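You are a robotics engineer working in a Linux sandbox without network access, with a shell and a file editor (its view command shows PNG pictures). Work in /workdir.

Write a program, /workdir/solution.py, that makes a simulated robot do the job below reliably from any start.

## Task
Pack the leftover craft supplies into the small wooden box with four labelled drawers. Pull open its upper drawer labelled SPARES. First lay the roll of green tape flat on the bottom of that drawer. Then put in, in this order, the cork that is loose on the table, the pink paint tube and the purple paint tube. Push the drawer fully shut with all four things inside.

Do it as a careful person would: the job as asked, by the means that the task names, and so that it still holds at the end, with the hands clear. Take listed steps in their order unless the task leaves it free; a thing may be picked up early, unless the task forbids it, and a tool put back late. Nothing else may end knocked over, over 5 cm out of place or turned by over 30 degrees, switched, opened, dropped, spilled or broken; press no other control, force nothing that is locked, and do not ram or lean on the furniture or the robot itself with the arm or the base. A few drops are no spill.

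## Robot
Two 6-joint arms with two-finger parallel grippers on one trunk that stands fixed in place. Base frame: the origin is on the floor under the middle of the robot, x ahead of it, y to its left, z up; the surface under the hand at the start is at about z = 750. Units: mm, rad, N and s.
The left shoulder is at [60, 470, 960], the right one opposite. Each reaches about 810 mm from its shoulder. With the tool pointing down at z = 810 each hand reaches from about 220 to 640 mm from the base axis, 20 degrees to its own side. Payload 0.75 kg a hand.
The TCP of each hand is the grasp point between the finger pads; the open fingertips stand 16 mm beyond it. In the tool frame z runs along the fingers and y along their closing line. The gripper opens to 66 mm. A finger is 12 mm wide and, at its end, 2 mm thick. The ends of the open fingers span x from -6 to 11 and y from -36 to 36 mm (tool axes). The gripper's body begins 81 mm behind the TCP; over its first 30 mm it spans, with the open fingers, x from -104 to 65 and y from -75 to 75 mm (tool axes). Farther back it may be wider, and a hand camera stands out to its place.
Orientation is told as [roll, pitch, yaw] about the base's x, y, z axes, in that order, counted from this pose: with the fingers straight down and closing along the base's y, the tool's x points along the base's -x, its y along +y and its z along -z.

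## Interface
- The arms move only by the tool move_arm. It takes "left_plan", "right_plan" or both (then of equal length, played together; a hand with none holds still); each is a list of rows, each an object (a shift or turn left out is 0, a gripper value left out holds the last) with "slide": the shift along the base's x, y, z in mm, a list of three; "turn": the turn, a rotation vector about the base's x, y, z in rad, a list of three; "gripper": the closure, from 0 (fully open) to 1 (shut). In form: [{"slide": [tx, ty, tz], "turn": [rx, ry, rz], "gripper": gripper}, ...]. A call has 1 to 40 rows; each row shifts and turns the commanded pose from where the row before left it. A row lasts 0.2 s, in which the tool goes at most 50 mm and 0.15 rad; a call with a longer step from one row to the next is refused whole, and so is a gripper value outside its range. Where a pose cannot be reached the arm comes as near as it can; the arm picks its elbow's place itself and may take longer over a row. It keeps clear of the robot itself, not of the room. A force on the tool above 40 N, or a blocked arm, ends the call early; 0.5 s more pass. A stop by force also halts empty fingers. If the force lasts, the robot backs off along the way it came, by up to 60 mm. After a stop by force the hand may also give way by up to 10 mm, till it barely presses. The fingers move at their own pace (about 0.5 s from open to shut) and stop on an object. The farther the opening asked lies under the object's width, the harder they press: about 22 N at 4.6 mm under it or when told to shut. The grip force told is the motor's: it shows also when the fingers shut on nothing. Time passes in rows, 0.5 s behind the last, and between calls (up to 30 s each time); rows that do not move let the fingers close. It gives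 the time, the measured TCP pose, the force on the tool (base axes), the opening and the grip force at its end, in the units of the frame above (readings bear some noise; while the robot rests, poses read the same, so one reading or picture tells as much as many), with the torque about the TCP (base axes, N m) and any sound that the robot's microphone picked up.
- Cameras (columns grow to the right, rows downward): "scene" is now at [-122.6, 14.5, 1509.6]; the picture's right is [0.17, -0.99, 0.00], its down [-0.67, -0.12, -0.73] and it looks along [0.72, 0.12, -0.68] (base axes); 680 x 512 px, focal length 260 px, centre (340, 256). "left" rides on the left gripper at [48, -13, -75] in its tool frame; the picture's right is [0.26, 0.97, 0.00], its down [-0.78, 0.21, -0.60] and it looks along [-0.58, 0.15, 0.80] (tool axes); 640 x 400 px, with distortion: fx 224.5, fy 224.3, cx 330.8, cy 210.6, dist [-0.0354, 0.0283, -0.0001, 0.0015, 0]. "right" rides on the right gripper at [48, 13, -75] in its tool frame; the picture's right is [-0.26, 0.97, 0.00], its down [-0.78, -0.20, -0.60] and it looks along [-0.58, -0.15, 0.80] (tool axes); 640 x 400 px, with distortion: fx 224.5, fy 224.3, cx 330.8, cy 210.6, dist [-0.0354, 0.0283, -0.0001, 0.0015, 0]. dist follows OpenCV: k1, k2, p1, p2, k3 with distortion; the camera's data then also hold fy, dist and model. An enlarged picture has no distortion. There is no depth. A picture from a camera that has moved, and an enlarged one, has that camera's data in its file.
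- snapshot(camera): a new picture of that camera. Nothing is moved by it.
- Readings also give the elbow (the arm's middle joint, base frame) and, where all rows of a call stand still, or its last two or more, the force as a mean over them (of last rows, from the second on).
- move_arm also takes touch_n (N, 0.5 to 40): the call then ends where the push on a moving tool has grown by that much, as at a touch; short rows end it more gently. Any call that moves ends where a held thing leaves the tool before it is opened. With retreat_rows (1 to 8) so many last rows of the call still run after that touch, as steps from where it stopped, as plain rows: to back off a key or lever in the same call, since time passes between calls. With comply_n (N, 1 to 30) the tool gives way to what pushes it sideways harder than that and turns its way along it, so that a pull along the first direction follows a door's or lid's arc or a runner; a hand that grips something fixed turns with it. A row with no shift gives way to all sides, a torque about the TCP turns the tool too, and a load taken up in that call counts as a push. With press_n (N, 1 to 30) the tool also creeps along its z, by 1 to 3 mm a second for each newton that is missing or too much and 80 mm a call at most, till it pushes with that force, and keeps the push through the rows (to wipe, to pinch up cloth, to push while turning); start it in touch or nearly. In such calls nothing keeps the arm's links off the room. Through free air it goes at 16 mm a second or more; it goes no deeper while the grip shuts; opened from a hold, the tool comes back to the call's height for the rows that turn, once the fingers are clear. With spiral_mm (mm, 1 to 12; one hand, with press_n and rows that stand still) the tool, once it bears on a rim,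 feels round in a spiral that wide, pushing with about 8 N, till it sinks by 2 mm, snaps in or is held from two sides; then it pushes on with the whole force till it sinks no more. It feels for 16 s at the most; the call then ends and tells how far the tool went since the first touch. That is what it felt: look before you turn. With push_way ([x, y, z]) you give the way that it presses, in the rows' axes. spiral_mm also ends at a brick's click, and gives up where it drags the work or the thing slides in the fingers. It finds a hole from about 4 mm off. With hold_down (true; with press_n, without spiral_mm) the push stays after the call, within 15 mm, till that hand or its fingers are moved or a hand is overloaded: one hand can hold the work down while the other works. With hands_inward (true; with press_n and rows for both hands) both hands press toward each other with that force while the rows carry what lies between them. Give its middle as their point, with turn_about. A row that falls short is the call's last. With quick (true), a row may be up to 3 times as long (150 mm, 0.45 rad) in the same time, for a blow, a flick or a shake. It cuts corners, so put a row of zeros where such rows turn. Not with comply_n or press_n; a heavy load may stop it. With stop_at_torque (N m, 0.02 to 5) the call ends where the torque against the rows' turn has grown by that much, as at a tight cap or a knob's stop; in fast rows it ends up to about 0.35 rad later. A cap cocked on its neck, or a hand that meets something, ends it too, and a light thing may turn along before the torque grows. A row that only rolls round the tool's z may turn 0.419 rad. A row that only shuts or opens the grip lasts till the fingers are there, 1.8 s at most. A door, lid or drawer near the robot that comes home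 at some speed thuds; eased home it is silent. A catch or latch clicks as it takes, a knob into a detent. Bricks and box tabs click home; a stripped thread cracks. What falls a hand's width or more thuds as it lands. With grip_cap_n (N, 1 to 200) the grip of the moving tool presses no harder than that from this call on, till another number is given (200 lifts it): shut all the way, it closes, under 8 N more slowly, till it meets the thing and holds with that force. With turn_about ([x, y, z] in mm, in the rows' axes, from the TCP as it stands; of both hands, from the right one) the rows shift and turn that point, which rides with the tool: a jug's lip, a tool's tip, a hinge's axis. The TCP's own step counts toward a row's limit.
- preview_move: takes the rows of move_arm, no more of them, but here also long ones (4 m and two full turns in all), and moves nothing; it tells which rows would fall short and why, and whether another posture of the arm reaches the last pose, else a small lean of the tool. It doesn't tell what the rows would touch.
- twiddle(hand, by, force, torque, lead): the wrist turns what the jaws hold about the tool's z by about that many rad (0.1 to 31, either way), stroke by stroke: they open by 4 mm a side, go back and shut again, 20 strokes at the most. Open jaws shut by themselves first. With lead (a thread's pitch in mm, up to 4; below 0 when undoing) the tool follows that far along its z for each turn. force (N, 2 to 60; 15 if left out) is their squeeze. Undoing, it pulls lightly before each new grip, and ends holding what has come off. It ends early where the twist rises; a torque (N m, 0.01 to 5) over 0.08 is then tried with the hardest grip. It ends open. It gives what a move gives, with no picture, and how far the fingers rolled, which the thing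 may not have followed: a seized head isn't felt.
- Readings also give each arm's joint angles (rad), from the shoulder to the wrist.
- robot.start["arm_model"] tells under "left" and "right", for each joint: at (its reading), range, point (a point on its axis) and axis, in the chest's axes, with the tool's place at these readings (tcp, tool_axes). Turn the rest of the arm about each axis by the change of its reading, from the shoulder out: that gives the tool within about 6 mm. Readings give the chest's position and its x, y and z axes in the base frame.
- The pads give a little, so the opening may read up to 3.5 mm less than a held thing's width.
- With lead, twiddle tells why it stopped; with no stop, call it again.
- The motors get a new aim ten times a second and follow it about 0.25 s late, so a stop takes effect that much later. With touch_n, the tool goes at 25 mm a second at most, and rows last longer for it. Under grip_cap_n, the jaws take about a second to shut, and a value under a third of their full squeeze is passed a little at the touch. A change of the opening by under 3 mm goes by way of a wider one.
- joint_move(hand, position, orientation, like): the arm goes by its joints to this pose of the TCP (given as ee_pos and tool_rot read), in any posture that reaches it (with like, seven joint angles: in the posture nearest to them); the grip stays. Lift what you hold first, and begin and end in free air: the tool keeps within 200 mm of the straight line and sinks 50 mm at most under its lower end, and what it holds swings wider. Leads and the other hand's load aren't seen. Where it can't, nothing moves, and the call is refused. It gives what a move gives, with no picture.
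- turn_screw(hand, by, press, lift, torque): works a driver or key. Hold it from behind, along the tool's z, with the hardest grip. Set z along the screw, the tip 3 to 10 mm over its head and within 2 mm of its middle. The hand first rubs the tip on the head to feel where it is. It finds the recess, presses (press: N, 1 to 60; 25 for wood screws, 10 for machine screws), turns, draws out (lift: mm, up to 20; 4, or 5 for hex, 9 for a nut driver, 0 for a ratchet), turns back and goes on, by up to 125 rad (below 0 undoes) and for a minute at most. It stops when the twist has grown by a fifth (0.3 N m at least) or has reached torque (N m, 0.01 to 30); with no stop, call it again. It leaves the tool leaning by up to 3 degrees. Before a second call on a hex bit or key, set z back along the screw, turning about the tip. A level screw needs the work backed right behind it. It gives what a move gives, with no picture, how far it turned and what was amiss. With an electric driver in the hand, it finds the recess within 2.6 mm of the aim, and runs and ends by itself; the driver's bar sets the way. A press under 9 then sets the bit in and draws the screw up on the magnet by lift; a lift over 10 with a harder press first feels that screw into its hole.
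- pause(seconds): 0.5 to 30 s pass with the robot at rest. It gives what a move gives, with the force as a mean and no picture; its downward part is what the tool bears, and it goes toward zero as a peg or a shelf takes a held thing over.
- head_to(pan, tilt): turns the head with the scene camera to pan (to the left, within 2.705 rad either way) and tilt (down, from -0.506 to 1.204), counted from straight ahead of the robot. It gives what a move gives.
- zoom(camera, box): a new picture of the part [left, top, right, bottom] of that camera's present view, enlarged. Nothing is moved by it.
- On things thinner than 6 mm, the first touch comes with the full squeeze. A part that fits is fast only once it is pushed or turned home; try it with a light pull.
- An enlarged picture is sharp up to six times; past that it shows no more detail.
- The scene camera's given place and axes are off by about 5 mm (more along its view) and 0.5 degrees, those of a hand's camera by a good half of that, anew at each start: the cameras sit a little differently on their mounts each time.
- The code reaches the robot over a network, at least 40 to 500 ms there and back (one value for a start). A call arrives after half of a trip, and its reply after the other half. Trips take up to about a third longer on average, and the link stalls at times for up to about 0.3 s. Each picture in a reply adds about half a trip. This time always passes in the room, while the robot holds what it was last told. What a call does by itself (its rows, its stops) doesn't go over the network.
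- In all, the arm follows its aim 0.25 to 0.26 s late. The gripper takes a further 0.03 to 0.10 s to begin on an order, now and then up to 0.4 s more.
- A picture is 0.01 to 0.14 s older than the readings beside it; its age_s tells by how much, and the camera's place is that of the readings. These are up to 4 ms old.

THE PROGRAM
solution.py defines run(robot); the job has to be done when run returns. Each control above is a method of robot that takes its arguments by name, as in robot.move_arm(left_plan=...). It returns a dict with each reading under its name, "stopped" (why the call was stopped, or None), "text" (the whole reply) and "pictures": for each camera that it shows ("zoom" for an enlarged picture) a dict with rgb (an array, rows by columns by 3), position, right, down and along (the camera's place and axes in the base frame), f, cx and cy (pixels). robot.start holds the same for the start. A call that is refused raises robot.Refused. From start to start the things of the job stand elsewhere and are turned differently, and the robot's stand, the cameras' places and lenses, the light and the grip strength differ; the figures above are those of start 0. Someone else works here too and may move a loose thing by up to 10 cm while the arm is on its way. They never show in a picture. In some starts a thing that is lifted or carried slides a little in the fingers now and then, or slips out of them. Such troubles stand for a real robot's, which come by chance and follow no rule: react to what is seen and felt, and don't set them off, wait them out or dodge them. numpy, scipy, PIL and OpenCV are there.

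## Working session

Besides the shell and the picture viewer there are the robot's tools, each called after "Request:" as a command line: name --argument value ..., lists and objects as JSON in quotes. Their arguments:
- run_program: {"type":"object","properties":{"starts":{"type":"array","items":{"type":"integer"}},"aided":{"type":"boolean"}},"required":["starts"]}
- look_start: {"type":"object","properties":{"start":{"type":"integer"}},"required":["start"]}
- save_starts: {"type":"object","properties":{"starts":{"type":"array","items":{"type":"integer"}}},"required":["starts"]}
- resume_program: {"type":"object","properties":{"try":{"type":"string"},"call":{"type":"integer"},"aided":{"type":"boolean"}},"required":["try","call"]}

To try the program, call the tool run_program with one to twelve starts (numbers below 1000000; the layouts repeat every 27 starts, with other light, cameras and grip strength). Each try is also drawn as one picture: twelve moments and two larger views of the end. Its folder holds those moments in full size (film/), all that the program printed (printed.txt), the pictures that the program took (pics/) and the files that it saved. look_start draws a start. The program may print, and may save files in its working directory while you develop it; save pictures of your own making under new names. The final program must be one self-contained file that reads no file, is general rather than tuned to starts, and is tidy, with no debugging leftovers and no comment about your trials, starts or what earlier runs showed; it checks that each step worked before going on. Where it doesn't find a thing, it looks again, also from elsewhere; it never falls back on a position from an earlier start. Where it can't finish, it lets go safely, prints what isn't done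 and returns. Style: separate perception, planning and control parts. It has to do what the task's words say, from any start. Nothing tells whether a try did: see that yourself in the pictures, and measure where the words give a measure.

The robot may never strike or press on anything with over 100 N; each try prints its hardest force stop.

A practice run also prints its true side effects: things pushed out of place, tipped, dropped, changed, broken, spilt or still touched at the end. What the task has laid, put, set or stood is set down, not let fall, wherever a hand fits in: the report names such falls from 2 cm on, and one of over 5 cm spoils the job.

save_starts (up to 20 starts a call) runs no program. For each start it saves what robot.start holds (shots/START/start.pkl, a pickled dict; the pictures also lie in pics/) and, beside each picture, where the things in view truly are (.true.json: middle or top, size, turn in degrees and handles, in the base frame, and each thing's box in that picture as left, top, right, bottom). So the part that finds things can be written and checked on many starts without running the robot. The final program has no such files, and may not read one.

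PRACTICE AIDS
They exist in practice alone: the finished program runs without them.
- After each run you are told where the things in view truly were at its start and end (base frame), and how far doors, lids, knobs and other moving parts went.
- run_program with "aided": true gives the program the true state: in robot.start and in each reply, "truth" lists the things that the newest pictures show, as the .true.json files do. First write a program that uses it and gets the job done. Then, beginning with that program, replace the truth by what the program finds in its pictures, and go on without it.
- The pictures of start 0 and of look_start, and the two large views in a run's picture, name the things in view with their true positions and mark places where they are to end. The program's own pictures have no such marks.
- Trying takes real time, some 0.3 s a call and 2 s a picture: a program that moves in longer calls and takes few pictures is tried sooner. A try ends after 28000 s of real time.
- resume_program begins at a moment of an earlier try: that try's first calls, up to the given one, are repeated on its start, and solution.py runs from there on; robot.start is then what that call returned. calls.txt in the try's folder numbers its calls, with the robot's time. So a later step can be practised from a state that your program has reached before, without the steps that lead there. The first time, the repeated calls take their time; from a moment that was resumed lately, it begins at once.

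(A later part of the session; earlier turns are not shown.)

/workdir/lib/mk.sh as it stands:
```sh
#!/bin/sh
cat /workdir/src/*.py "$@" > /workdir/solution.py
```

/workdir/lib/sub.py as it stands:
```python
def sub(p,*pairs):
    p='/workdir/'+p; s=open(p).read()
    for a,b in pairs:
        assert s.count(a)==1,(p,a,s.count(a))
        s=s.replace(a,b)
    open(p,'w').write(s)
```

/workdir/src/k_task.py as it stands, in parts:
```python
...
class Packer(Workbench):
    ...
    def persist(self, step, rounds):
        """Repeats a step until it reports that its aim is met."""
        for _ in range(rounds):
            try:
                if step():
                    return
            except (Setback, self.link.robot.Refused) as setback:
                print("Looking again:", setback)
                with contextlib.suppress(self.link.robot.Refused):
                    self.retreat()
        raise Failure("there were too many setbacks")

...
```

```bash
cd /workdir; lib/mk.sh; rm -rf src_v2; cp -r src src_v2; cp solution.py final_v2.py; wc solution.py; awk 'length>100' solution.py | wc -l; grep -n "open(\|pickle\|print(\|truth\|imwrite\|TODO" solution.py; python3 -m pyflakes solution.py 2>&1 | head; sed -n 60,176p src/a_geometry.py; cat src/c_vision.py src/d_calibration.py
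```

```text
 1885 10020 87342 solution.py
0
1673:    def is_open(self):
1847:                print("Looking again:", setback)
1883:        print(f"Stopped, as {problem}. Not done:", "; ".join(packer.undone()))
1885:        print("Done: all four things are in the drawer, and it is shut.")
python3.13: No module named pyflakes
    return pose(six[..., :3], turn(six[..., 3:]))


def untwist(frame):
    return np.concatenate([frame[..., :3, 3], rotvec(frame[..., :3, :3])], -1)


def flat_pose(x, y, z, yaw):
    return pose((x, y, z), turn(Z * yaw))


def shifted(frame, by):
    return pose(by) @ frame


def interpolate(a, b, step, swing):
    """Poses from just after a up to b, at most step (mm) and swing (rad) apart."""
    shift, spin = b[:3, 3] - a[:3, 3], rotvec(b[:3, :3] @ a[:3, :3].T)
    count = int(max(1, np.ceil(norm(shift) / step), np.ceil(norm(spin) / swing)))
    share = np.arange(1, count + 1)[:, None] / count
    return pose(a[:3, 3] + share * shift, turn(share * spin) @ a[:3, :3])


def tool_rotation(heading, lean, roll):
    """Fingers rolled about the vertical, then leaned so that they point toward the heading."""
    heading, lean, roll = np.broadcast_arrays(heading, lean, roll)
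    hinge = np.stack([np.sin(heading), -np.cos(heading), 0 * heading], -1)
    return turn(hinge * lean[..., None]) @ turn(roll[..., None] * Z) @ TOOL_DOWN


def grid(*axes):
    return np.array(list(itertools.product(*axes)), float)


def box_corners(low, high):
    return grid(*zip(low, high))


def box_distance(points, low, high):
    """Signed distance to a box, along the axis on which it is largest."""
    gaps = [np.abs(points[..., k] - np.float32((low[k] + high[k]) / 2))
            - np.float32((high[k] - low[k]) / 2) for k in range(3)]
    return np.maximum(np.maximum(gaps[0], gaps[1]), gaps[2])


def circle(radius, height, count=24, radius_y=None):
    angle = np.arange(count) * 2 * np.pi / count
    radius_y = radius if radius_y is None else radius_y
    return np.stack([radius * np.cos(angle), radius_y * np.sin(angle), 0 * angle + height], -1)


def minimise(cost, bounds, population, rounds, seed=0, hint=None):
    """Searches within bounds for the least of a cost that takes one row for each variable."""
    low, high = np.array(bounds, float).T
    found = differential_evolution(
        lambda shares: cost(low[:, None] + shares * (high - low)[:, None]), [(0, 1)] * len(low),
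        strategy="randtobest1bin", popsize=population // len(low), maxiter=rounds,
        mutation=(0.4, 0.9), recombination=0.9, tol=0, atol=0.05, seed=seed, polish=False,
        vectorized=True, updating="deferred",
        x0=None if hint is None else np.clip((hint - low) / (high - low), 0.001, 0.999))
    return low + found.x * (high - low), found.fun


class Kinematics:
    """A six-joint arm: waist, shoulder, elbow, forearm roll, wrist pitch and tool roll."""

    ELBOW_OFFSET = np.arctan2(60, 300)

    def __init__(self, model, chest_position):
        points = np.array(model["point"])
        self.shoulder = points[1] + chest_position
        self.upper = norm(points[3] - points[1])
        self.fore = norm(points[5] - points[3])
        self.hand = norm(np.array(model["tcp"]) - points[5])
        self.limits = np.array(model["range"])[[0, 1, 3, 4, 5, 6]]

    @staticmethod
    def _about(axis, angle):
        return turn(np.asarray(angle)[..., None] * axis)

    def links(self, q):
        """Elbow and wrist positions and the tool pose."""
        waist = self._about(Z, q[..., 0])
        upper = waist @ self._about(Y, q[..., 1] + self.ELBOW_OFFSET)
        fore = waist @ self._about(Y, q[..., 1] + q[..., 2])
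        elbow = self.shoulder + upper[..., 2] * self.upper
        wrist = elbow + fore[..., 2] * self.fore
        rot = (fore @ self._about(Z, q[..., 3]) @ self._about(Y, q[..., 4])
               @ self._about(Z, q[..., 5]))
        return elbow, wrist, pose(wrist + rot[..., 2] * self.hand, rot)

    def forward(self, q):
        return self.links(q)[2]

    def inverse(self, tool):
        """Joint angles with the elbow up; a pose out of reach gives a straight elbow."""
        wrist = tool[..., :3, 3] - tool[..., :3, 2] * self.hand - self.shoulder
        span, a, b = norm(wrist, axis=-1), self.upper, self.fore
        waist = np.arctan2(wrist[..., 1], wrist[..., 0])
        slope = np.arctan2(np.hypot(wrist[..., 0], wrist[..., 1]), wrist[..., 2])
        rise = np.arccos(np.clip((a * a + span ** 2 - b * b) / (2 * a * span), -1, 1))
        bend = np.arccos(np.clip((span ** 2 - a * a - b * b) / (2 * a * b), -1, 1))
        fore = self._about(Z, waist) @ self._about(Y, slope - rise + bend)
        m = np.swapaxes(fore, -1, -2) @ tool[..., :3, :3]
        return np.stack([waist, slope - rise - self.ELBOW_OFFSET, bend + self.ELBOW_OFFSET,
                         np.arctan2(m[..., 1, 2], m[..., 0, 2]),
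                         np.arccos(np.clip(m[..., 2, 2], -1, 1)),
                         np.arctan2(m[..., 2, 1], -m[..., 2, 0])], -1)

    def gravity_load(self, q):
        """Rough torques (N m) that the links' weight puts on the shoulder and the elbow."""
        elbow, wrist, tool = self.links(q)
        outward = np.array([np.cos(q[0]), np.sin(q[0]), 0])
        forearm = 0.74 * 0.63 * (wrist - elbow) + 0.72 * (0.62 * wrist + 0.38 * tool[:3, 3] - elbow)
        upper = 1.98 * (elbow - self.shoulder)
        return 9.81e-3 * (upper + forearm) @ outward, 9.81e-3 * forearm @ outward


# =================================================================================================
# Perception: pictures and edge fitting
# =================================================================================================

class View:
    """A picture with its lens and the camera's pose.

    Its tones are the logarithms of the brightness, of red over green and of green over blue.
    """

    def __init__(self, picture):
        axes = np.column_stack([picture["right"], picture["down"], picture["along"]])
        self.frame = pose(picture["position"], Rotation.from_matrix(axes).as_matrix())
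        self.rgb = np.ascontiguousarray(picture["rgb"])
        self.focal = np.array([picture["f"], picture.get("fy", picture["f"])])
        self.centre = np.array([picture["cx"], picture["cy"]])
        self.dist = np.array(picture["dist"], float) if "dist" in picture else np.zeros(5)
        self.size = np.array(self.rgb.shape[1::-1])
        self.hidden = np.zeros(self.rgb.shape[:2], np.uint8)
        luma = self.rgb @ np.array([0.35, 0.5, 0.15], np.float32)
        self.light = np.log(cv2.GaussianBlur(luma, (0, 0), 0.7) + 15)
        logs = np.log(cv2.GaussianBlur(self.rgb.astype(np.float32), (0, 0), 0.8) + 12)
        self.tones = np.dstack([self.light, -np.diff(logs, axis=2)])

    def placed(self, frame):
        other = copy.copy(self)
        other.frame = frame
        return other

    def project(self, points):
        """Pixels of points; those beside or behind the camera land far outside the picture."""
        local = (np.asarray(points, float) - self.frame[:3, 3]) @ self.frame[:3, :3]
        depth = np.maximum(local[..., 2], 0.4 * norm(local[..., :2], axis=-1) + 1e-6)
        x, y = local[..., 0] / depth, local[..., 1] / depth
        k1, k2, p1, p2, k3 = self.dist
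        r2 = x * x + y * y
        gain = 1 + r2 * (k1 + r2 * (k2 + r2 * k3))
        bent = np.stack([x * gain + 2 * p1 * x * y + p2 * (r2 + 2 * x * x),
                         y * gain + p1 * (r2 + 2 * y * y) + 2 * p2 * x * y], -1)
        return self.centre + self.focal * bent

    def scale_at(self, point):
        """Pixels to the mm at a point."""
        return self.focal[0] / max((point - self.frame[:3, 3]) @ self.frame[:3, 2], 20)

    def on_level(self, pixel, height):
        """Where the ray through a pixel meets the level plane at that height."""
        flat = ((np.asarray(pixel, float) - self.centre) / self.focal).reshape(1, 1, 2)
        ray = self.frame[:3, :3] @ np.append(cv2.undistortPoints(flat, np.eye(3), self.dist), 1)
        return self.frame[:3, 3] + ray * (height - self.frame[2, 3]) / ray[2]

    def shows(self, pixels, border=4):
        inside = np.all((pixels >= border) & (pixels < self.size - border), axis=-1)
        return inside & (sample(self.hidden, pixels, cv2.INTER_NEAREST) == 0)

    def hide(self, solids, margin=4):
        """Marks the pixels covered by convex solids as telling nothing."""
        cover = np.zeros_like(self.hidden)
        for corners in solids:
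            cv2.fillConvexPoly(cover, cv2.convexHull(self.project(corners).astype(np.int32)), 1)
        kernel = np.ones((2 * margin + 1,) * 2, np.uint8)
        self.hidden = self.hidden | cv2.dilate(cover, kernel)

    def hide_boxes(self, boxes):
        """Does the same for boxes, of which parts may lie beside or behind the camera."""
        lattices = [grid(*np.linspace(low, high, 14).T) for low, high in boxes]
        ahead = [points[unit(points - self.frame[:3, 3]) @ self.frame[:3, 2] > 0.38]
                 for points in lattices]
        self.hide(filter(len, ahead))

    def hide_around(self, corners):
        """Marks all pixels but those covered by a convex solid as telling nothing."""
        cover = np.ones_like(self.hidden)
        cv2.fillConvexPoly(cover, cv2.convexHull(self.project(corners).astype(np.int32)), 0)
        self.hidden = self.hidden | cover

    def rectify(self, image, origin, across, down, shape):
        """The image as it lies on a plane, and where on that plane it is known."""
        rows, columns = np.indices(shape)[..., None]
        pixels = self.project(origin + columns * across + rows * down).astype(np.float32)
        return cv2.remap(image, pixels, None, cv2.INTER_LINEAR), self.shows(pixels, 1)


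def sample(image, pixels, mode=cv2.INTER_LINEAR):
    table = np.ascontiguousarray(pixels, np.float32).reshape(len(pixels), -1, 2)
    values = cv2.remap(image, table, None, mode, borderMode=cv2.BORDER_REPLICATE)
    return values.reshape(pixels.shape[:-1] + image.shape[2:])


class Outline(namedtuple("Outline", "points along brighter")):
    """Points on edges, each with the edge's direction and the way to its brighter side."""

    @classmethod
    def line(cls, start, end, brighter, spacing=4.0):
        start, end = np.array(start, float), np.array(end, float)
        count = max(2, int(norm(end - start) / spacing))
        points = start + (np.arange(count)[:, None] + 0.5) / count * (end - start)
        return cls(points, np.tile(unit(end - start), (count, 1)), np.tile(brighter, (count, 1)))

    @classmethod
    def join(cls, outlines):
        return cls(*map(np.concatenate, zip(*outlines)))

    def moved(self, frame):
        rot = frame[:3, :3].T
        return Outline(apply(frame, self.points), self.along @ rot, self.brighter @ rot)

    def seen_by(self, view):
        """Pixels of the points, and unit normals there that point to the brighter side."""
        pixels = view.project(self.points)
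        normals = unit((view.project(self.points + self.along) - pixels)[:, ::-1] * [1, -1])
        side = np.sum(normals * (view.project(self.points + self.brighter) - pixels), axis=1)
        return pixels, normals * np.sign(side)[:, None]


def contrast(view, pixels, normals, reach=1.0):
    return (sample(view.light, pixels + normals * reach)
            - sample(view.light, pixels - normals * reach))


def best_shift(view, outline, shifts, reach):
    """The shift of an outline that suits the picture best, and its mean contrast there."""
    normals = outline.seen_by(view)[1]
    pixels = view.project(outline.points + shifts[:, None])
    steps = np.clip(contrast(view, pixels, normals, reach), -0.4, 0.4) * view.shows(pixels)
    scores = steps.mean(axis=1)
    return shifts[scores.argmax()], scores.max()


Fit = namedtuple("Fit", "frame covariance share")


def fit_camera(view, outline, pivot, spread, radii):
    """Twists a camera about a pivot frame, within a spread, until an outline lies on edges."""
    def moved(change):
        return view.placed(pivot @ twist(change) @ inv(pivot) @ view.frame)

    change = np.zeros(6)
    for radius in radii:
        placed = moved(change)
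        pixels, normals = outline.seen_by(placed)
        offsets = np.arange(-radius, radius + 0.1, 0.25)
        profile = contrast(view, pixels[:, None] + normals[:, None] * offsets[:, None],
                           normals[:, None], 0.75)
        peak = profile.argmax(axis=1)
        visible = view.shows(pixels)
        found = visible & (profile.max(axis=1) > 0.06) & (peak > 0) & (peak < len(offsets) - 1)
        if found.sum() < 25:
            return None
        targets = (pixels + normals * offsets[peak][:, None])[found]

        def misfit(change):
            seen = moved(change).project(outline.points[found])
            return np.sum((seen - targets) * normals[found], axis=1) / 0.5

        solved = least_squares(lambda c: np.append(misfit(c), c / spread), change,
                               loss="soft_l1", x_scale=spread)
        change = solved.x
    matched = np.sum(np.abs(misfit(change)) < 2.5)
    return Fit(moved(change).frame, 4 * inv(solved.jac.T @ solved.jac), matched / visible.sum())


# =================================================================================================
# Perception: the fingers and the chest
# =================================================================================================

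def finger_outline(opening):
    lines = []
    for side in (np.array([1, 1, 1]), np.array([1, -1, 1])):
        def at(x, y, z):
            return np.array([x, opening / 2 + y, z]) * side
        lines += [Outline.line(at(0.2, 0, 16), at(6.9, 0, 16), Z, 1.1),
                  Outline.line(at(-2.2, 0.3, 13), at(-14.6, 3.7, -22), -X, 3),
                  Outline.line(at(9.1, 4.4, 12), at(15.4, 16.8, -19), X, 3)]
    return Outline.join(lines)


def find_mount(view, opening):
    """Where a hand camera truly sits in the tool frame, from how it sees the fingers."""
    outline = finger_outline(opening)
    steps = np.arange(-9, 9.1, 1.5)
    shift, _ = best_shift(view, outline, grid(steps, steps, steps), 2.5)
    view = view.placed(shifted(view.frame, -shift))
    fit = fit_camera(view, outline, view.frame, np.repeat([4, deg(0.2)], 3), (4, 2, 2))
    return fit.frame if fit and fit.share > 0.6 else None


def panel_outline(centre, half_size, sense):
    """The border of a rectangle on the chest's front; with sense 1 it is brighter inside."""
    (y, z), (wide, high) = centre, half_size
    lines = []
    for s in (-1, 1):
        lines += [Outline.line((0, y + s * wide, z - high + 2), (0, y + s * wide, z + high - 2),
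                               -s * sense * Y, min(6, high / 3)),
                  Outline.line((0, y - wide + 2, z + s * high), (0, y + wide - 2, z + s * high),
                               -s * sense * Z, 6)]
    return Outline.join(lines)


def drawer_outline(cell):
    return Outline.join([panel_outline(cell, FRONT_HALF, 1),
                         panel_outline(cell + LABEL_SHIFT, LABEL_HALF, 1)])


def chest_outline(without=None):
    cells = [cell for cell in CELLS if without is None or not np.allclose(cell, without)]
    return Outline.join([drawer_outline(cell) for cell in cells]
                        + [panel_outline(cell, CELL_HALF, -1) for cell in cells])


def front_pattern():
    """A sketch of the chest's front at 1 px a mm: dark gaps and light labels."""
    z, y = np.mgrid[CHEST_HEIGHT:0:-1, CHEST_HALF_WIDTH:-CHEST_HALF_WIDTH:-1]
    pattern = np.zeros(y.shape, np.float32)
    for cell in CELLS:
        for centre, half, tone in ((cell, CELL_HALF, -1), (cell, FRONT_HALF, 0),
                                   (cell + LABEL_SHIFT, LABEL_HALF, 0.35)):
            pattern[(abs(y - centre[0]) < half[0]) & (abs(z - centre[1]) < half[1])] = tone
    return band_pass(pattern, np.ones(pattern.shape, bool))


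def band_pass(image, known):
    weight = known.astype(np.float32)

    def blur(sigma):
        return (cv2.GaussianBlur(image * weight, (0, 0), sigma)
                / (cv2.GaussianBlur(weight, (0, 0), sigma) + 1e-3))

    return (blur(1.8) - blur(7)) * weight


def match_front(view, chest, reach_y, reach_z):
    """How far off a supposed pose, in the plane of its front, the chest shows; and how clearly."""
    corner = apply(chest, (0, CHEST_HALF_WIDTH + reach_y, CHEST_HEIGHT + reach_z))
    shape = (CHEST_HEIGHT + 2 * reach_z, 2 * (CHEST_HALF_WIDTH + reach_y))
    flat = band_pass(*view.rectify(view.light, corner, -chest[:3, 1], -Z, shape))
    scores = cv2.matchTemplate(flat, front_pattern(), cv2.TM_CCORR_NORMED)
    row, column = np.unravel_index(scores.argmax(), scores.shape)
    return chest[:3, 1] * (reach_y - column) + Z * (reach_z - row), scores.max()


def search_chest(view, level, depths, side, reach):
    """The rough pose of the chest on a table at that level, or None."""
    best, best_score = None, 0.25
    for x, yaw in grid(depths, deg(np.arange(-20, 21, 5))):
        guess = flat_pose(x, side, level, yaw)
        shift, score = match_front(view, guess, reach, 30)
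        if score > best_score:
            middle = guess[:3, 3] + shift + Z * CHEST_HEIGHT / 2
            foot = view.on_level(view.project(middle), level + CHEST_HEIGHT / 2)
            best, best_score = flat_pose(foot[0], foot[1], level, yaw), score
    return best


def chest_motion(view, cell, guess):
    """The chest's pose near a guess, or None. The drawer in the cell may be out any way."""
    placed = view.placed(inv(guess) @ view.frame)
    placed.hide([box_corners(*Drawer(cell, DRAWER_TRAVEL).box())])
    outline, steps = chest_outline(cell), np.arange(-20, 21.0)
    shift, _ = best_shift(placed, outline, grid(steps, steps, [0]), 2)
    fit = fit_camera(placed.placed(shifted(placed.frame, -shift)), outline, np.eye(4),
                     np.array([10, 10, 0.01, 1e-5, 1e-5, deg(3)]), (6, 3, 2))
    return view.frame @ inv(fit.frame) if fit and fit.share > 0.6 else None


def lettering(ink):
    """The inked part of a picture, stretched to a standard size."""
    rows, columns = np.nonzero(ink > 0.5 * ink.max())
    word = ink[rows.min():rows.max() + 1, columns.min():columns.max() + 1].astype(np.float32)
    word = cv2.GaussianBlur(cv2.resize(word, (120, 24), interpolation=cv2.INTER_AREA), (0, 0), 1.5)
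    return (word - word.mean()) / (word.std() + 1e-6)


def label_likeness(view, drawer, word):
    """How much the label of a drawer looks like a word (up to 1)."""
    half = LABEL_HALF - 1.7
    corner = np.append(-drawer.out, drawer.cell + LABEL_SHIFT + half)
    shape = (int(8 * half[1]), int(8 * half[0]))
    label, _ = view.rectify(view.light, corner, -Y / 4, -Z / 4, shape)
    printed = np.zeros((90, 60 * len(word)), np.uint8)
    cv2.putText(printed, word, (10, 65), cv2.FONT_HERSHEY_SIMPLEX, 2, 255, 7)
    ink = np.maximum(np.percentile(label, 85) - label, 0) + 1e-6
    return float(np.mean(lettering(ink) * lettering(printed)))


def drawer_travel(view, cell, word):
    """How far a drawer is out, or None: roughly by its label's word, finely by its edges."""
    likeness, rough = max((label_likeness(view, Drawer(cell, out), word), out)
                          for out in np.arange(-4, DRAWER_TRAVEL + 5, 1.5))
    shift, score = best_shift(view, panel_outline(cell + LABEL_SHIFT, LABEL_HALF, 1),
                              np.outer(rough + np.arange(-5, 5, 0.2), -X), 1.2)
    return -shift[0] if likeness > 0.35 and score > 0.06 else None


# =================================================================================================
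# Perception: calibration of the arms
# =================================================================================================

class Calibration:
    """Ties the arms' readings to the world, from hand pictures of the chest.

    The unknowns are the chest's pose in the base frame, and for each arm an offset of every joint
    and a small twist of its camera about the fingertips.
    """

    ARM_SPREAD = np.concatenate([deg([0.6, 0.4, 0.5, 1.6, 1.1, 1.8]), [0.4] * 3, deg([0.25] * 3)])
    SPREAD = np.concatenate([[12, 12, 0.7, deg(2)], ARM_SPREAD, ARM_SPREAD])
    SCATTER = np.diag(np.repeat([0.5, deg(0.12)], 3) ** 2)

    def __init__(self, kinematics, mounts):
        self.kinematics, self.mounts = kinematics, mounts
        self.chest_guess, self.motion = np.eye(4), np.eye(4)
        self.values = np.zeros(len(self.SPREAD))
        self.sightings = []

    def base(self):
        return inv(self.chest_guess @ flat_pose(*self.values[:4]) @ self.motion)

    def _arm(self, hand):
        return self.values[4:].reshape(2, 2, 6)[HANDS.index(hand)]

    def tool(self, hand, joints):
        return self.base() @ self.kinematics[hand].forward(joints + self._arm(hand)[0])

    def camera(self, hand, joints):
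        return self.tool(hand, joints) @ twist(self._arm(hand)[1]) @ self.mounts[hand]

    def joints(self, hand, tool):
        """The joint readings at which the tool truly has that pose."""
        return self.kinematics[hand].inverse(inv(self.base()) @ tool) - self._arm(hand)[0]

    def add(self, hand, joints, fit):
        weight = np.linalg.cholesky(inv(fit.covariance + self.SCATTER)).T
        self.sightings.append((hand, joints, fit.frame, weight))
        self.values = least_squares(self._misfit, self.values, x_scale=self.SPREAD,
                                    loss="soft_l1", f_scale=2).x

    def follow_chest(self, motion):
        """Makes the chest's new pose, told in the world frame so far, the world frame."""
        self.motion = self.motion @ motion
        self.sightings = [(hand, joints, inv(motion) @ seen, weight)
                          for hand, joints, seen, weight in self.sightings]

    def _misfit(self, values):
        self.values = values
        return np.concatenate([values / self.SPREAD] + [
            weight @ untwist(inv(seen) @ self.camera(hand, joints))
            for hand, joints, seen, weight in self.sightings])
```

```bash
cd /workdir; python3 - <<'E'
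exec(open('lib/sub.py').read())
sub('src/k_task.py',
('''        """Repeats a step until it reports that its aim is met."""
''','''        """Repeats a step until its aim is met; a fit that finds no solution is a setback too."""
'''),
('''            except (Setback, self.link.robot.Refused) as setback:
''','''            except (Setback, ValueError, self.link.robot.Refused) as setback:
'''))
E
lib/mk.sh; rm -rf src_v2; cp -r src src_v2; cp solution.py final_v2.py; awk 'length>100' solution.py | wc -l; python3 -c "import solution; print(solution.run)"; md5sum solution.py
```

```text
0
<function run at 0x7eff92183a60>
97e246b2935e8147f57e76a26e08d890  solution.py
```

Request:
run_program --starts '[243,244,245,246,247,249,250,251,253,254,256,257]'

```text
start 243: the program ran to its end; ended at 417 s after 208 calls; force stops 0; side effects: none; picture: runs/030_start243/film.png
truly, at the start (base frame, mm): spares drawer middle [594.0, 49.0, 867.0], slid to 0.0 (shut 0.0, open 95.0); insulating tape middle [312.0, 169.0, 759.0], turned 24.0 degrees; bottle cork middle [388.0, 124.0, 766.0], turned -141.0 degrees; pink paint tube middle [484.0, -99.0, 754.0], turned -90.0 degrees; purple paint tube middle [454.0, -190.0, 755.0], turned -90.0 degrees; tubes drawer middle [594.0, 151.0, 867.0], slid to 0.0 (shut 0.0, open 95.0); purple paint tube cap middle [409.0, -190.0, 758.0], turned -90.0 degrees; pink paint tube cap middle [440.0, -99.0, 757.0], turned -90.0 degrees; mini drawer chest middle [600.0, 100.0, 835.0], turned -90.0 degrees; kitchen scale tare button middle [522.0, 320.0, 769.0], slid to -0.0 (shut 0.0, open 2.0); corks drawer middle [594.0, 151.0, 785.0], slid to 0.0 (shut 0.0, open 95.0); sticks drawer middle [594.0, 49.0, 785.0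], slid to 0.0 (shut 0.0, open 95.0)
truly, at the end (base frame, mm): spares drawer middle [595.0, 49.0, 867.0], slid to -0.0 (shut 0.0, open 95.0); insulating tape middle [601.0, 43.0, 854.0], turned -90.0 degrees; bottle cork middle [602.0, 46.0, 860.0], turned -150.0 degrees; kitchen scale tare button middle [522.0, 320.0, 769.0], slid to -0.0 (shut 0.0, open 2.0)
truly, parts that move: spares drawer slides from 0 (shut) to 95 (open) mm: 0 at the start, 0 to 95 on the way, -0 at the end; tubes drawer slides from 0 (shut) to 95 (open) mm: 0 at the start, 0 to 0 on the way, 0 at the end; kitchen scale tare button slides from 0 (shut) to 2 (open) mm: -0 at the start, -0 to -0 on the way, -0 at the end; corks drawer slides from 0 (shut) to 95 (open) mm: 0 at the start, 0 to 0 on the way, 0 at the end; sticks drawer slides from 0 (shut) to 95 (open) mm: 0 at the start, 0 to 0.1 on the way, 0.1 at the end; dial turns from 0 (shut) to 355 (open) degrees: 0 at the start, 0 to 0 on the way, 0 at the end
Done: all four things are in the drawer, and it is shut.

start 244: the program ran to its end; ended at 360 s after 208 calls; force stops 0; side effects: none; picture: runs/030_start244/film.png
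truly, at the start (base frame, mm): spares drawer middle [594.0, -1.0, 867.0], slid to 0.0 (shut 0.0, open 95.0); insulating tape middle [370.0, 315.0, 759.0], turned 125.0 degrees; bottle cork middle [429.0, 239.0, 766.0], turned -152.0 degrees; pink paint tube middle [484.0, -149.0, 754.0], turned -90.0 degrees; purple paint tube middle [454.0, -240.0, 755.0], turned -90.0 degrees; pink paint tube cap middle [440.0, -149.0, 757.0], turned -90.0 degrees; purple paint tube cap middle [409.0, -240.0, 758.0], turned -90.0 degrees; tubes drawer middle [594.0, 101.0, 867.0], slid to 0.0 (shut 0.0, open 95.0)
truly, at the end (base frame, mm): spares drawer middle [595.0, 0.0, 867.0], slid to -0.0 (shut 0.0, open 95.0); insulating tape middle [577.0, -3.0, 854.0], turned 1.0 degrees; bottle cork middle [577.0, -5.0, 860.0], turned 113.0 degrees; pink paint tube middle [608.0, 18.0, 867.0], turned -100.0 degrees; purple paint tube middle [614.0, -6.0, 867.0], turned -121.0 degrees; yellow sand jar lid middle [545.0, -325.0, 755.0], turned -90.0 degrees; yellow sand jar middle [625.0, -385.0, 789.0], turned -98.0 degrees
truly, parts that move: spares drawer slides from 0 (shut) to 95 (open) mm: 0 at the start, 0 to 95 on the way, -0 at the end; tubes drawer slides from 0 (shut) to 95 (open) mm: 0 at the start, 0 to 0.1 on the way, 0 at the end; kitchen scale tare button slides from 0 (shut) to 2 (open) mm: -0 at the start, -0 to -0 on the way, -0 at the end; corks drawer slides from 0 (shut) to 95 (open) mm: 0 at the start, 0 to 0.1 on the way, 0 at the end; sticks drawer slides from 0 (shut) to 95 (open) mm: 0 at the start, 0 to 0.1 on the way, 0 at the end; dial turns from 0 (shut) to 355 (open) degrees: 0 at the start, 0 to 0 on the way, 0 at the end
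Done: all four things are in the drawer, and it is shut.

start 245: the program ran to its end; ended at 389 s after 208 calls; force stops 0; side effects: none; picture: runs/030_start245/film.png
truly, at the start (base frame, mm): spares drawer middle [644.0, -1.0, 867.0], slid to 0.0 (shut 0.0, open 95.0); insulating tape middle [417.0, 363.0, 759.0], turned 22.0 degrees; bottle cork middle [496.0, 244.0, 766.0], turned -123.0 degrees; pink paint tube middle [534.0, -149.0, 754.0], turned -90.0 degrees; purple paint tube middle [503.0, -240.0, 755.0], turned -90.0 degrees; purple paint tube cap middle [459.0, -240.0, 758.0], turned -90.0 degrees; pink paint tube cap middle [490.0, -149.0, 757.0], turned -90.0 degrees; tubes drawer middle [644.0, 101.0, 867.0], slid to 0.0 (shut 0.0, open 95.0)
truly, at the end (base frame, mm): spares drawer middle [646.0, 0.0, 867.0], slid to 0.0 (shut 0.0, open 95.0); insulating tape middle [643.0, -4.0, 854.0], turned -153.0 degrees; bottle cork middle [646.0, -10.0, 862.0], turned -113.0 degrees; pink paint tube middle [651.0, 19.0, 867.0], turned -75.0 degrees; purple paint tube middle [659.0, 8.0, 872.0], turned -84.0 degrees
truly, parts that move: spares drawer slides from 0 (shut) to 95 (open) mm: 0 at the start, 0 to 93.9 on the way, 0 at the end; tubes drawer slides from 0 (shut) to 95 (open) mm: 0 at the start, 0 to 0.2 on the way, 0.1 at the end; kitchen scale tare button slides from 0 (shut) to 2 (open) mm: -0 at the start, -0 to -0 on the way, -0 at the end; small-tools drawer slides from 0 (shut) to 320 (open) mm: 0 at the start, 0 to 0 on the way, 0 at the end; corks drawer slides from 0 (shut) to 95 (open) mm: 0 at the start, 0 to 0 on the way, 0 at the end; sticks drawer slides from 0 (shut) to 95 (open) mm: 0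 at the start, 0 to 0 on the way, 0 at the end; dial turns from 0 (shut) to 355 (open) degrees: 0 at the start, 0 to 0 on the way, 0 at the end; paper drawer slides from 0 (shut) to 320 (open) mm: 0 at the start, 0 to 0 on the way, 0 at the end
Done: all four things are in the drawer, and it is shut.

start 246: the program ran to its end; ended at 451 s after 212 calls; force stops 0; side effects: none; picture: runs/030_start246/film.png
truly, at the start (base frame, mm): spares drawer middle [644.0, -1.0, 867.0], slid to 0.0 (shut 0.0, open 95.0); insulating tape middle [399.0, 324.0, 759.0], turned -107.0 degrees; bottle cork middle [480.0, 144.0, 766.0], turned -5.0 degrees; pink paint tube middle [534.0, -149.0, 754.0], turned -90.0 degrees; purple paint tube middle [503.0, -240.0, 755.0], turned -90.0 degrees; pink paint tube cap middle [490.0, -149.0, 757.0], turned -90.0 degrees; purple paint tube cap middle [459.0, -240.0, 758.0], turned -90.0 degrees
truly, at the end (base frame, mm): spares drawer middle [645.0, -3.0, 867.0], slid to -0.0 (shut 0.0, open 95.0); insulating tape middle [636.0, -12.0, 854.0], turned -19.0 degrees; bottle cork middle [639.0, -18.0, 861.0], turned 75.0 degrees; pink paint tube middle [645.0, 12.0, 867.0], turned -67.0 degrees
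truly, parts that move: spares drawer slides from 0 (shut) to 95 (open) mm: 0 at the start, 0 to 94.2 on the way, -0 at the end; small-tools drawer slides from 0 (shut) to 320 (open) mm: 0 at the start, 0 to 0 on the way, 0 at the end; tubes drawer slides from 0 (shut) to 95 (open) mm: 0 at the start, 0 to 0.2 on the way, 0 at the end; kitchen scale tare button slides from 0 (shut) to 2 (open) mm: -0 at the start, -0 to -0 on the way, -0 at the end; corks drawer slides from 0 (shut) to 95 (open) mm: 0 at the start, 0 to 0 on the way, 0 at the end; sticks drawer slides from 0 (shut) to 95 (open) mm: 0 at the start, 0 to 0 on the way, 0 at the end; dial turns from 0 (shut) to 355 (open) degrees: 0 at the start, 0 to 0 on the way, 0 at the end; paper drawer slides from 0 (shut) to 320 (open) mm: 0 at the start, 0 to 0 on the way, 0 at the end
Done: all four things are in the drawer, and it is shut.

start 247: the program ran to its end; ended at 550 s after 273 calls; force stops 0; side effects: none; picture: runs/030_start247/film.png
truly, at the start (base frame, mm): spares drawer middle [644.0, 49.0, 867.0], slid to 0.0 (shut 0.0, open 95.0); insulating tape middle [308.0, 203.0, 759.0], turned -8.0 degrees; bottle cork middle [515.0, 139.0, 766.0], turned -130.0 degrees; pink paint tube middle [534.0, -99.0, 754.0], turned -90.0 degrees; purple paint tube middle [504.0, -190.0, 755.0], turned -90.0 degrees; purple paint tube cap middle [459.0, -190.0, 758.0], turned -90.0 degrees; pink paint tube cap middle [490.0, -99.0, 757.0], turned -90.0 degrees
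truly, at the end (base frame, mm): spares drawer middle [646.0, 48.0, 867.0], slid to -0.0 (shut 0.0, open 95.0); insulating tape middle [638.0, 50.0, 854.0], turned -173.0 degrees; bottle cork middle [640.0, 48.0, 860.0], turned -157.0 degrees; purple paint tube middle [637.0, 15.0, 866.0], turned -83.0 degrees
truly, parts that move: spares drawer slides from 0 (shut) to 95 (open) mm: 0 at the start, 0 to 95 on the way, -0 at the end; tubes drawer slides from 0 (shut) to 95 (open) mm: 0 at the start, 0 to 0 on the way, 0 at the end; kitchen scale tare button slides from 0 (shut) to 2 (open) mm: -0 at the start, -0 to -0 on the way, -0 at the end; small-tools drawer slides from 0 (shut) to 320 (open) mm: 0 at the start, 0 to 0 on the way, 0 at the end; corks drawer slides from 0 (shut) to 95 (open) mm: 0 at the start, 0 to 0 on the way, 0 at the end; sticks drawer slides from 0 (shut) to 95 (open) mm: 0 at the start, 0 to 0 on the way, 0 at the end; dial turns from 0 (shut) to 355 (open) degrees: 0 at the start, 0 to 0 on the way, 0 at the end; paper drawer slides from 0 (shut) to 320 (open) mm: 0 at the start, 0 to 0 on the way, 0 at the end
Done: all four things are in the drawer, and it is shut.

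start 249: the program ran to its end; ended at 379 s after 219 calls; force stops 0; side effects: none; picture: runs/030_start249/film.png
truly, at the start (base frame, mm): spares drawer middle [644.0, -1.0, 867.0], slid to 0.0 (shut 0.0, open 95.0); insulating tape middle [393.0, 269.0, 759.0], turned 14.0 degrees; bottle cork middle [468.0, 160.0, 766.0], turned 126.0 degrees; pink paint tube middle [534.0, -149.0, 754.0], turned -90.0 degrees; purple paint tube middle [503.0, -240.0, 755.0], turned -90.0 degrees; purple paint tube cap middle [459.0, -240.0, 758.0], turned -90.0 degrees; pink paint tube cap middle [490.0, -149.0, 757.0], turned -90.0 degrees; tubes drawer middle [644.0, 101.0, 867.0], slid to 0.0 (shut 0.0, open 95.0)
truly, at the end (base frame, mm): spares drawer middle [646.0, -1.0, 867.0], slid to 0.0 (shut 0.0, open 95.0); insulating tape middle [654.0, -10.0, 854.0], turned 0.0 degrees; bottle cork middle [651.0, -10.0, 862.0], turned 163.0 degrees; pink paint tube middle [650.0, 32.0, 848.0], turned -91.0 degrees; purple paint tube middle [636.0, 23.0, 858.0], turned 122.0 degrees
truly, parts that move: spares drawer slides from 0 (shut) to 95 (open) mm: 0 at the start, 0 to 95 on the way, 0 at the end; tubes drawer slides from 0 (shut) to 95 (open) mm: 0 at the start, 0 to 0.1 on the way, 0.1 at the end; small-tools drawer slides from 0 (shut) to 320 (open) mm: 0 at the start, 0 to 0 on the way, 0 at the end; kitchen scale tare button slides from 0 (shut) to 2 (open) mm: -0 at the start, -0 to -0 on the way, -0 at the end; corks drawer slides from 0 (shut) to 95 (open) mm: 0 at the start, 0 to 0.1 on the way, 0.1 at the end; sticks drawer slides from 0 (shut) to 95 (open) mm: 0 at the start, 0 to 0 on the way, 0 at the end; dial turns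 from 0 (shut) to 355 (open) degrees: 0 at the start, 0 to 0 on the way, 0 at the end; paper drawer slides from 0 (shut) to 320 (open) mm: 0 at the start, 0 to 0 on the way, 0 at the end
Done: all four things are in the drawer, and it is shut.

start 250: the program ran to its end; ended at 371 s after 211 calls; force stops 0; side effects: none; picture: runs/030_start250/film.png
truly, at the start (base frame, mm): spares drawer middle [594.0, -1.0, 867.0], slid to 0.0 (shut 0.0, open 95.0); insulating tape middle [316.0, 78.0, 759.0], turned 93.0 degrees; bottle cork middle [435.0, 253.0, 766.0], turned -12.0 degrees; pink paint tube middle [484.0, -149.0, 754.0], turned -90.0 degrees; purple paint tube middle [454.0, -240.0, 755.0], turned -90.0 degrees; purple paint tube cap middle [409.0, -240.0, 758.0], turned -90.0 degrees; pink paint tube cap middle [440.0, -149.0, 757.0], turned -90.0 degrees; tubes drawer middle [594.0, 101.0, 867.0], slid to 0.0 (shut 0.0, open 95.0); mini drawer chest middle [600.0, 50.0, 835.0], turned -90.0 degrees; kitchen scale tare button middle [522.0, 271.0, 769.0], slid to -0.0 (shut 0.0, open 2.0); yellow sand jar lid middle [545.0, -325.0, 755.0], turned -90.0 degrees
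truly, at the end (base frame, mm): spares drawer middle [595.0, -1.0, 867.0], slid to 0.0 (shut 0.0, open 95.0); insulating tape middle [581.0, 3.0, 854.0], turned 137.0 degrees; bottle cork middle [583.0, 0.0, 861.0], turned -144.0 degrees; pink paint tube middle [602.0, 34.0, 871.0], turned 99.0 degrees; purple paint tube middle [608.0, 19.0, 869.0], turned -86.0 degrees; kitchen scale tare button middle [522.0, 271.0, 769.0], slid to -0.0 (shut 0.0, open 2.0)
truly, parts that move: spares drawer slides from 0 (shut) to 95 (open) mm: 0 at the start, 0 to 93.7 on the way, 0 at the end; tubes drawer slides from 0 (shut) to 95 (open) mm: 0 at the start, 0 to 0 on the way, 0 at the end; kitchen scale tare button slides from 0 (shut) to 2 (open) mm: -0 at the start, -0 to -0 on the way, -0 at the end; corks drawer slides from 0 (shut) to 95 (open) mm: 0 at the start, 0 to 0 on the way, 0 at the end; sticks drawer slides from 0 (shut) to 95 (open) mm: 0 at the start, 0 to 0 on the way, 0 at the end; dial turns from 0 (shut) to 355 (open) degrees: 0 at the start, 0 to 0 on the way, 0 at the end
Done: all four things are in the drawer, and it is shut.

start 251: the program ran to its end; ended at 373 s after 212 calls; force stops 0; side effects: none; picture: runs/030_start251/film.png
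truly, at the start (base frame, mm): spares drawer middle [544.0, -1.0, 867.0], slid to 0.0 (shut 0.0, open 95.0); insulating tape middle [326.0, 160.0, 759.0], turned 12.0 degrees; bottle cork middle [414.0, 161.0, 766.0], turned 161.0 degrees; pink paint tube middle [434.0, -149.0, 754.0], turned -90.0 degrees; purple paint tube middle [404.0, -240.0, 755.0], turned -90.0 degrees; purple paint tube cap middle [359.0, -240.0, 758.0], turned -90.0 degrees; pink paint tube cap middle [390.0, -149.0, 757.0], turned -90.0 degrees; tubes drawer middle [544.0, 101.0, 867.0], slid to 0.0 (shut 0.0, open 95.0); mini drawer chest middle [550.0, 50.0, 835.0], turned -90.0 degrees; corks drawer middle [544.0, 101.0, 785.0], slid to 0.0 (shut 0.0, open 95.0); yellow sand jar lid middle [495.0, -325.0, 755.0], turned -90.0 degrees; sticks drawer middle [544.0, -1.0, 785.0], slid to 0.0 (shut 0.0, open 95.0); kitchen scale tare button middle [472.0, 271.0, 769.0], slid to -0.0 (shut 0.0, open 2.0)
truly, at the end (base frame, mm): spares drawer middle [545.0, -1.0, 867.0], slid to -0.0 (shut 0.0, open 95.0); insulating tape middle [524.0, -7.0, 854.0], turned -41.0 degrees; bottle cork middle [530.0, -5.0, 860.0], turned 80.0 degrees; yellow sand jar lid middle [495.0, -325.0, 755.0], turned -90.0 degrees; yellow sand jar middle [575.0, -385.0, 789.0], turned -98.0 degrees; kitchen scale tare button middle [472.0, 271.0, 769.0], slid to -0.0 (shut 0.0, open 2.0); plate middle [604.0, -593.0, 761.0], turned -90.0 degrees; kitchen scale middle [555.0, 330.0, 759.0], turned -87.0 degrees
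truly, parts that move: spares drawer slides from 0 (shut) to 95 (open) mm: 0 at the start, 0 to 95 on the way, -0 at the end; tubes drawer slides from 0 (shut) to 95 (open) mm: 0 at the start, 0 to 0.1 on the way, 0 at the end; corks drawer slides from 0 (shut) to 95 (open) mm: 0 at the start, 0 to 0.1 on the way, 0 at the end; sticks drawer slides from 0 (shut) to 95 (open) mm: 0 at the start, 0 to 0 on the way, 0 at the end; kitchen scale tare button slides from 0 (shut) to 2 (open) mm: -0 at the start, -0 to -0 on the way, -0 at the end; dial turns from 0 (shut) to 355 (open) degrees: 0 at the start, 0 to 0 on the way, 0 at the end
Done: all four things are in the drawer, and it is shut.

start 253: the program ran to its end; ended at 419 s after 213 calls; force stops 0; side effects: none; picture: runs/030_start253/film.png
truly, at the start (base frame, mm): spares drawer middle [644.0, -1.0, 867.0], slid to 0.0 (shut 0.0, open 95.0); insulating tape middle [338.0, 231.0, 759.0], turned -48.0 degrees; bottle cork middle [495.0, 52.0, 766.0], turned 125.0 degrees; pink paint tube middle [534.0, -149.0, 754.0], turned -90.0 degrees; purple paint tube middle [504.0, -240.0, 755.0], turned -90.0 degrees; pink paint tube cap middle [490.0, -149.0, 757.0], turned -90.0 degrees; purple paint tube cap middle [459.0, -240.0, 758.0], turned -90.0 degrees; tubes drawer middle [644.0, 101.0, 867.0], slid to 0.0 (shut 0.0, open 95.0)
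truly, at the end (base frame, mm): spares drawer middle [646.0, 0.0, 867.0], slid to -0.0 (shut 0.0, open 95.0); insulating tape middle [636.0, -7.0, 854.0], turned -138.0 degrees; mini spares top [647.0, 0.0, 844.0], turned -90.0 degrees; bottle cork middle [633.0, -12.0, 862.0], turned 160.0 degrees; pink paint tube middle [664.0, 0.0, 867.0], turned -123.0 degrees; purple paint tube middle [648.0, -4.0, 872.0], turned -118.0 degrees
truly, parts that move: spares drawer slides from 0 (shut) to 95 (open) mm: 0 at the start, 0 to 95 on the way, -0 at the end; tubes drawer slides from 0 (shut) to 95 (open) mm: 0 at the start, 0 to 0.3 on the way, 0.3 at the end; kitchen scale tare button slides from 0 (shut) to 2 (open) mm: -0 at the start, -0 to -0 on the way, -0 at the end; small-tools drawer slides from 0 (shut) to 320 (open) mm: 0 at the start, 0 to 0 on the way, 0 at the end; corks drawer slides from 0 (shut) to 95 (open) mm: 0 at the start, 0 to 0 on the way, 0 at the end; sticks drawer slides from 0 (shut) to 95 (open) mm: 0 at the start, 0 to 0 on the way, 0 at the end; dial turns from 0 (shut) to 355 (open) degrees: 0 at the start, 0 to 0 on the way, 0 at the end; paper drawer slides from 0 (shut) to 320 (open) mm: 0 at the start, 0 to 0 on the way, 0 at the end
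Done: all four things are in the drawer, and it is shut.

start 254: the program ran to its end; ended at 442 s after 213 calls; force stops 0; side effects: none; picture: runs/030_start254/film.png
truly, at the start (base frame, mm): spares drawer middle [594.0, -1.0, 867.0], slid to 0.0 (shut 0.0, open 95.0); insulating tape middle [385.0, 118.0, 759.0], turned -84.0 degrees; bottle cork middle [350.0, 190.0, 766.0], turned -65.0 degrees; pink paint tube middle [484.0, -149.0, 754.0], turned -90.0 degrees; purple paint tube middle [453.0, -240.0, 755.0], turned -90.0 degrees; pink paint tube cap middle [440.0, -149.0, 757.0], turned -90.0 degrees; purple paint tube cap middle [409.0, -240.0, 758.0], turned -90.0 degrees; tubes drawer middle [594.0, 101.0, 867.0], slid to 0.0 (shut 0.0, open 95.0); mini drawer chest middle [600.0, 50.0, 835.0], turned -90.0 degrees; kitchen scale tare button middle [522.0, 270.0, 769.0], slid to -0.0 (shut 0.0, open 2.0)
truly, at the end (base frame, mm): spares drawer middle [595.0, 2.0, 867.0], slid to -0.0 (shut 0.0, open 95.0); insulating tape middle [583.0, 1.0, 854.0], turned -122.0 degrees; bottle cork middle [585.0, -5.0, 862.0], turned -163.0 degrees; pink paint tube middle [598.0, 20.0, 867.0], turned -73.0 degrees; purple paint tube middle [612.0, 8.0, 871.0], turned -97.0 degrees; yellow sand jar lid middle [545.0, -325.0, 755.0], turned -90.0 degrees; yellow sand jar middle [625.0, -385.0, 789.0], turned -98.0 degrees
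truly, parts that move: spares drawer slides from 0 (shut) to 95 (open) mm: 0 at the start, 0 to 94.8 on the way, -0 at the end; tubes drawer slides from 0 (shut) to 95 (open) mm: 0 at the start, 0 to 0 on the way, 0 at the end; kitchen scale tare button slides from 0 (shut) to 2 (open) mm: -0 at the start, -0 to -0 on the way, -0 at the end; corks drawer slides from 0 (shut) to 95 (open) mm: 0 at the start, 0 to 0 on the way, 0 at the end; sticks drawer slides from 0 (shut) to 95 (open) mm: 0 at the start, 0 to 0.1 on the way, 0.1 at the end; dial turns from 0 (shut) to 355 (open) degrees: 0 at the start, 0 to 0 on the way, 0 at the end
Done: all four things are in the drawer, and it is shut.

start 256: the program ran to its end; ended at 365 s after 214 calls; force stops 0; side effects: none; picture: runs/030_start256/film.png
truly, at the start (base frame, mm): spares drawer middle [594.0, -1.0, 867.0], slid to 0.0 (shut 0.0, open 95.0); insulating tape middle [275.0, 202.0, 759.0], turned -91.0 degrees; bottle cork middle [411.0, 269.0, 766.0], turned -74.0 degrees; pink paint tube middle [484.0, -149.0, 754.0], turned -90.0 degrees; purple paint tube middle [454.0, -240.0, 755.0], turned -90.0 degrees; pink paint tube cap middle [440.0, -149.0, 757.0], turned -90.0 degrees; purple paint tube cap middle [409.0, -240.0, 758.0], turned -90.0 degrees; tubes drawer middle [594.0, 101.0, 867.0], slid to 0.0 (shut 0.0, open 95.0); mini drawer chest middle [600.0, 50.0, 835.0], turned -90.0 degrees; kitchen scale tare button middle [522.0, 271.0, 769.0], slid to -0.0 (shut 0.0, open 2.0)
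truly, at the end (base frame, mm): spares drawer middle [595.0, -2.0, 867.0], slid to -0.0 (shut 0.0, open 95.0); insulating tape middle [583.0, 0.0, 854.0], turned -28.0 degrees; bottle cork middle [583.0, -6.0, 861.0], turned -28.0 degrees; pink paint tube middle [593.0, 15.0, 867.0], turned -71.0 degrees; yellow sand jar lid middle [545.0, -325.0, 755.0], turned -90.0 degrees; kitchen scale tare button middle [522.0, 271.0, 769.0], slid to -0.0 (shut 0.0, open 2.0)
truly, parts that move: spares drawer slides from 0 (shut) to 95 (open) mm: 0 at the start, 0 to 94.8 on the way, -0 at the end; tubes drawer slides from 0 (shut) to 95 (open) mm: 0 at the start, 0 to 0.3 on the way, 0.3 at the end; kitchen scale tare button slides from 0 (shut) to 2 (open) mm: -0 at the start, -0 to -0 on the way, -0 at the end; corks drawer slides from 0 (shut) to 95 (open) mm: 0 at the start, 0 to 0.1 on the way, 0.1 at the end; sticks drawer slides from 0 (shut) to 95 (open) mm: 0 at the start, 0 to 0 on the way, 0 at the end; dial turns from 0 (shut) to 355 (open) degrees: 0 at the start, 0 to 0 on the way, 0 at the end
Done: all four things are in the drawer, and it is shut.

start 257: the program ran to its end; ended at 437 s after 210 calls; force stops 0; side effects: none; picture: runs/030_start257/film.png
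truly, at the start (base frame, mm): spares drawer middle [544.0, 49.0, 867.0], slid to 0.0 (shut 0.0, open 95.0); insulating tape middle [240.0, 302.0, 759.0], turned 125.0 degrees; bottle cork middle [387.0, 130.0, 766.0], turned 62.0 degrees; pink paint tube middle [434.0, -99.0, 754.0], turned -90.0 degrees; purple paint tube middle [404.0, -190.0, 755.0], turned -90.0 degrees; pink paint tube cap middle [390.0, -99.0, 757.0], turned -90.0 degrees; tubes drawer middle [544.0, 151.0, 867.0], slid to 0.0 (shut 0.0, open 95.0); purple paint tube cap middle [359.0, -190.0, 758.0], turned -90.0 degrees; mini drawer chest middle [550.0, 100.0, 835.0], turned -90.0 degrees; corks drawer middle [544.0, 151.0, 785.0], slid to 0.0 (shut 0.0, open 95.0); sticks drawer middle [544.0, 49.0, 785.0], slid to 0.0 (shut 0.0, open 95.0); kitchen scale tare button middle [472.0, 321.0, 769.0], slid to -0.0 (shut 0.0, open 2.0)
truly, at the end (base frame, mm): spares drawer middle [544.0, 49.0, 867.0], slid to -0.0 (shut 0.0, open 95.0); insulating tape middle [526.0, 46.0, 854.0], turned 115.0 degrees; bottle cork middle [521.0, 50.0, 860.0], turned 39.0 degrees; kitchen scale tare button middle [472.0, 321.0, 769.0], slid to -0.0 (shut 0.0, open 2.0); kitchen scale middle [555.0, 380.0, 759.0], turned -87.0 degrees; plate middle [604.0, -543.0, 761.0], turned -90.0 degrees; yellow sand jar middle [575.0, -335.0, 789.0], turned -98.0 degrees; yellow sand jar lid middle [495.0, -275.0, 755.0], turned -90.0 degrees
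truly, parts that move: spares drawer slides from 0 (shut) to 95 (open) mm: 0 at the start, 0 to 95 on the way, -0 at the end; tubes drawer slides from 0 (shut) to 95 (open) mm: 0 at the start, 0 to 0 on the way, 0 at the end; corks drawer slides from 0 (shut) to 95 (open) mm: 0 at the start, 0 to 0 on the way, 0 at the end; sticks drawer slides from 0 (shut) to 95 (open) mm: 0 at the start, 0 to 0 on the way, 0 at the end; kitchen scale tare button slides from 0 (shut) to 2 (open) mm: -0 at the start, -0 to -0 on the way, -0 at the end; dial turns from 0 (shut) to 355 (open) degrees: 0 at the start, 0 to 0 on the way, 0 at the end
Done: all four things are in the drawer, and it is shut.
```

```bash
cd /workdir; cat > lib/lastopen.py <<'E'
import sys,glob,json,re,numpy as np,cv2
ims=[]
for d in sys.argv[1:]:
    fs=sorted(glob.glob(f'/workdir/runs/{d}/pics/*.png'),key=lambda f:int(f.split('/')[-1].split('_')[0]))
    kind=[f.split('_')[-1][:-4] for f in fs]
    # the in-drawer zoom follows a hand picture and is itself followed by two more zooms
    ks=[i for i in range(1,len(fs)-3) if kind[i-1] in('left','right') and kind[i:i+3]==['zoom']*3 and kind[i+3] in('left','right')]
    i=ks[-1]
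    for f in fs[i-1:i+1]:
        im=cv2.imread(f); h,w=im.shape[:2]
        im=im[20:340,160:480] if 'zoom' not in f else im[max(0,h//2-w*32//100):h//2+w*32//100,w*18//100:w*82//100]
        im=(255*(cv2.resize(im,(300,300),interpolation=cv2.INTER_AREA)/255)**0.7).astype(np.uint8)
        cv2.putText(im,d[-3:]+' '+f.split('/')[-1][:-4],(3,14),0,.45,(255,255,255),1); ims.append(im)
while len(ims)%4: ims.append(ims[0]*0)
cv2.imwrite('/workdir/view/a.png',np.vstack([np.hstack(ims[k:k+4]) for k in range(0,len(ims),4)]))
E
python3 lib/lastopen.py 030_start243 030_start246 030_start247 030_start251 030_start256 030_start257
```

```text
(no output)
```

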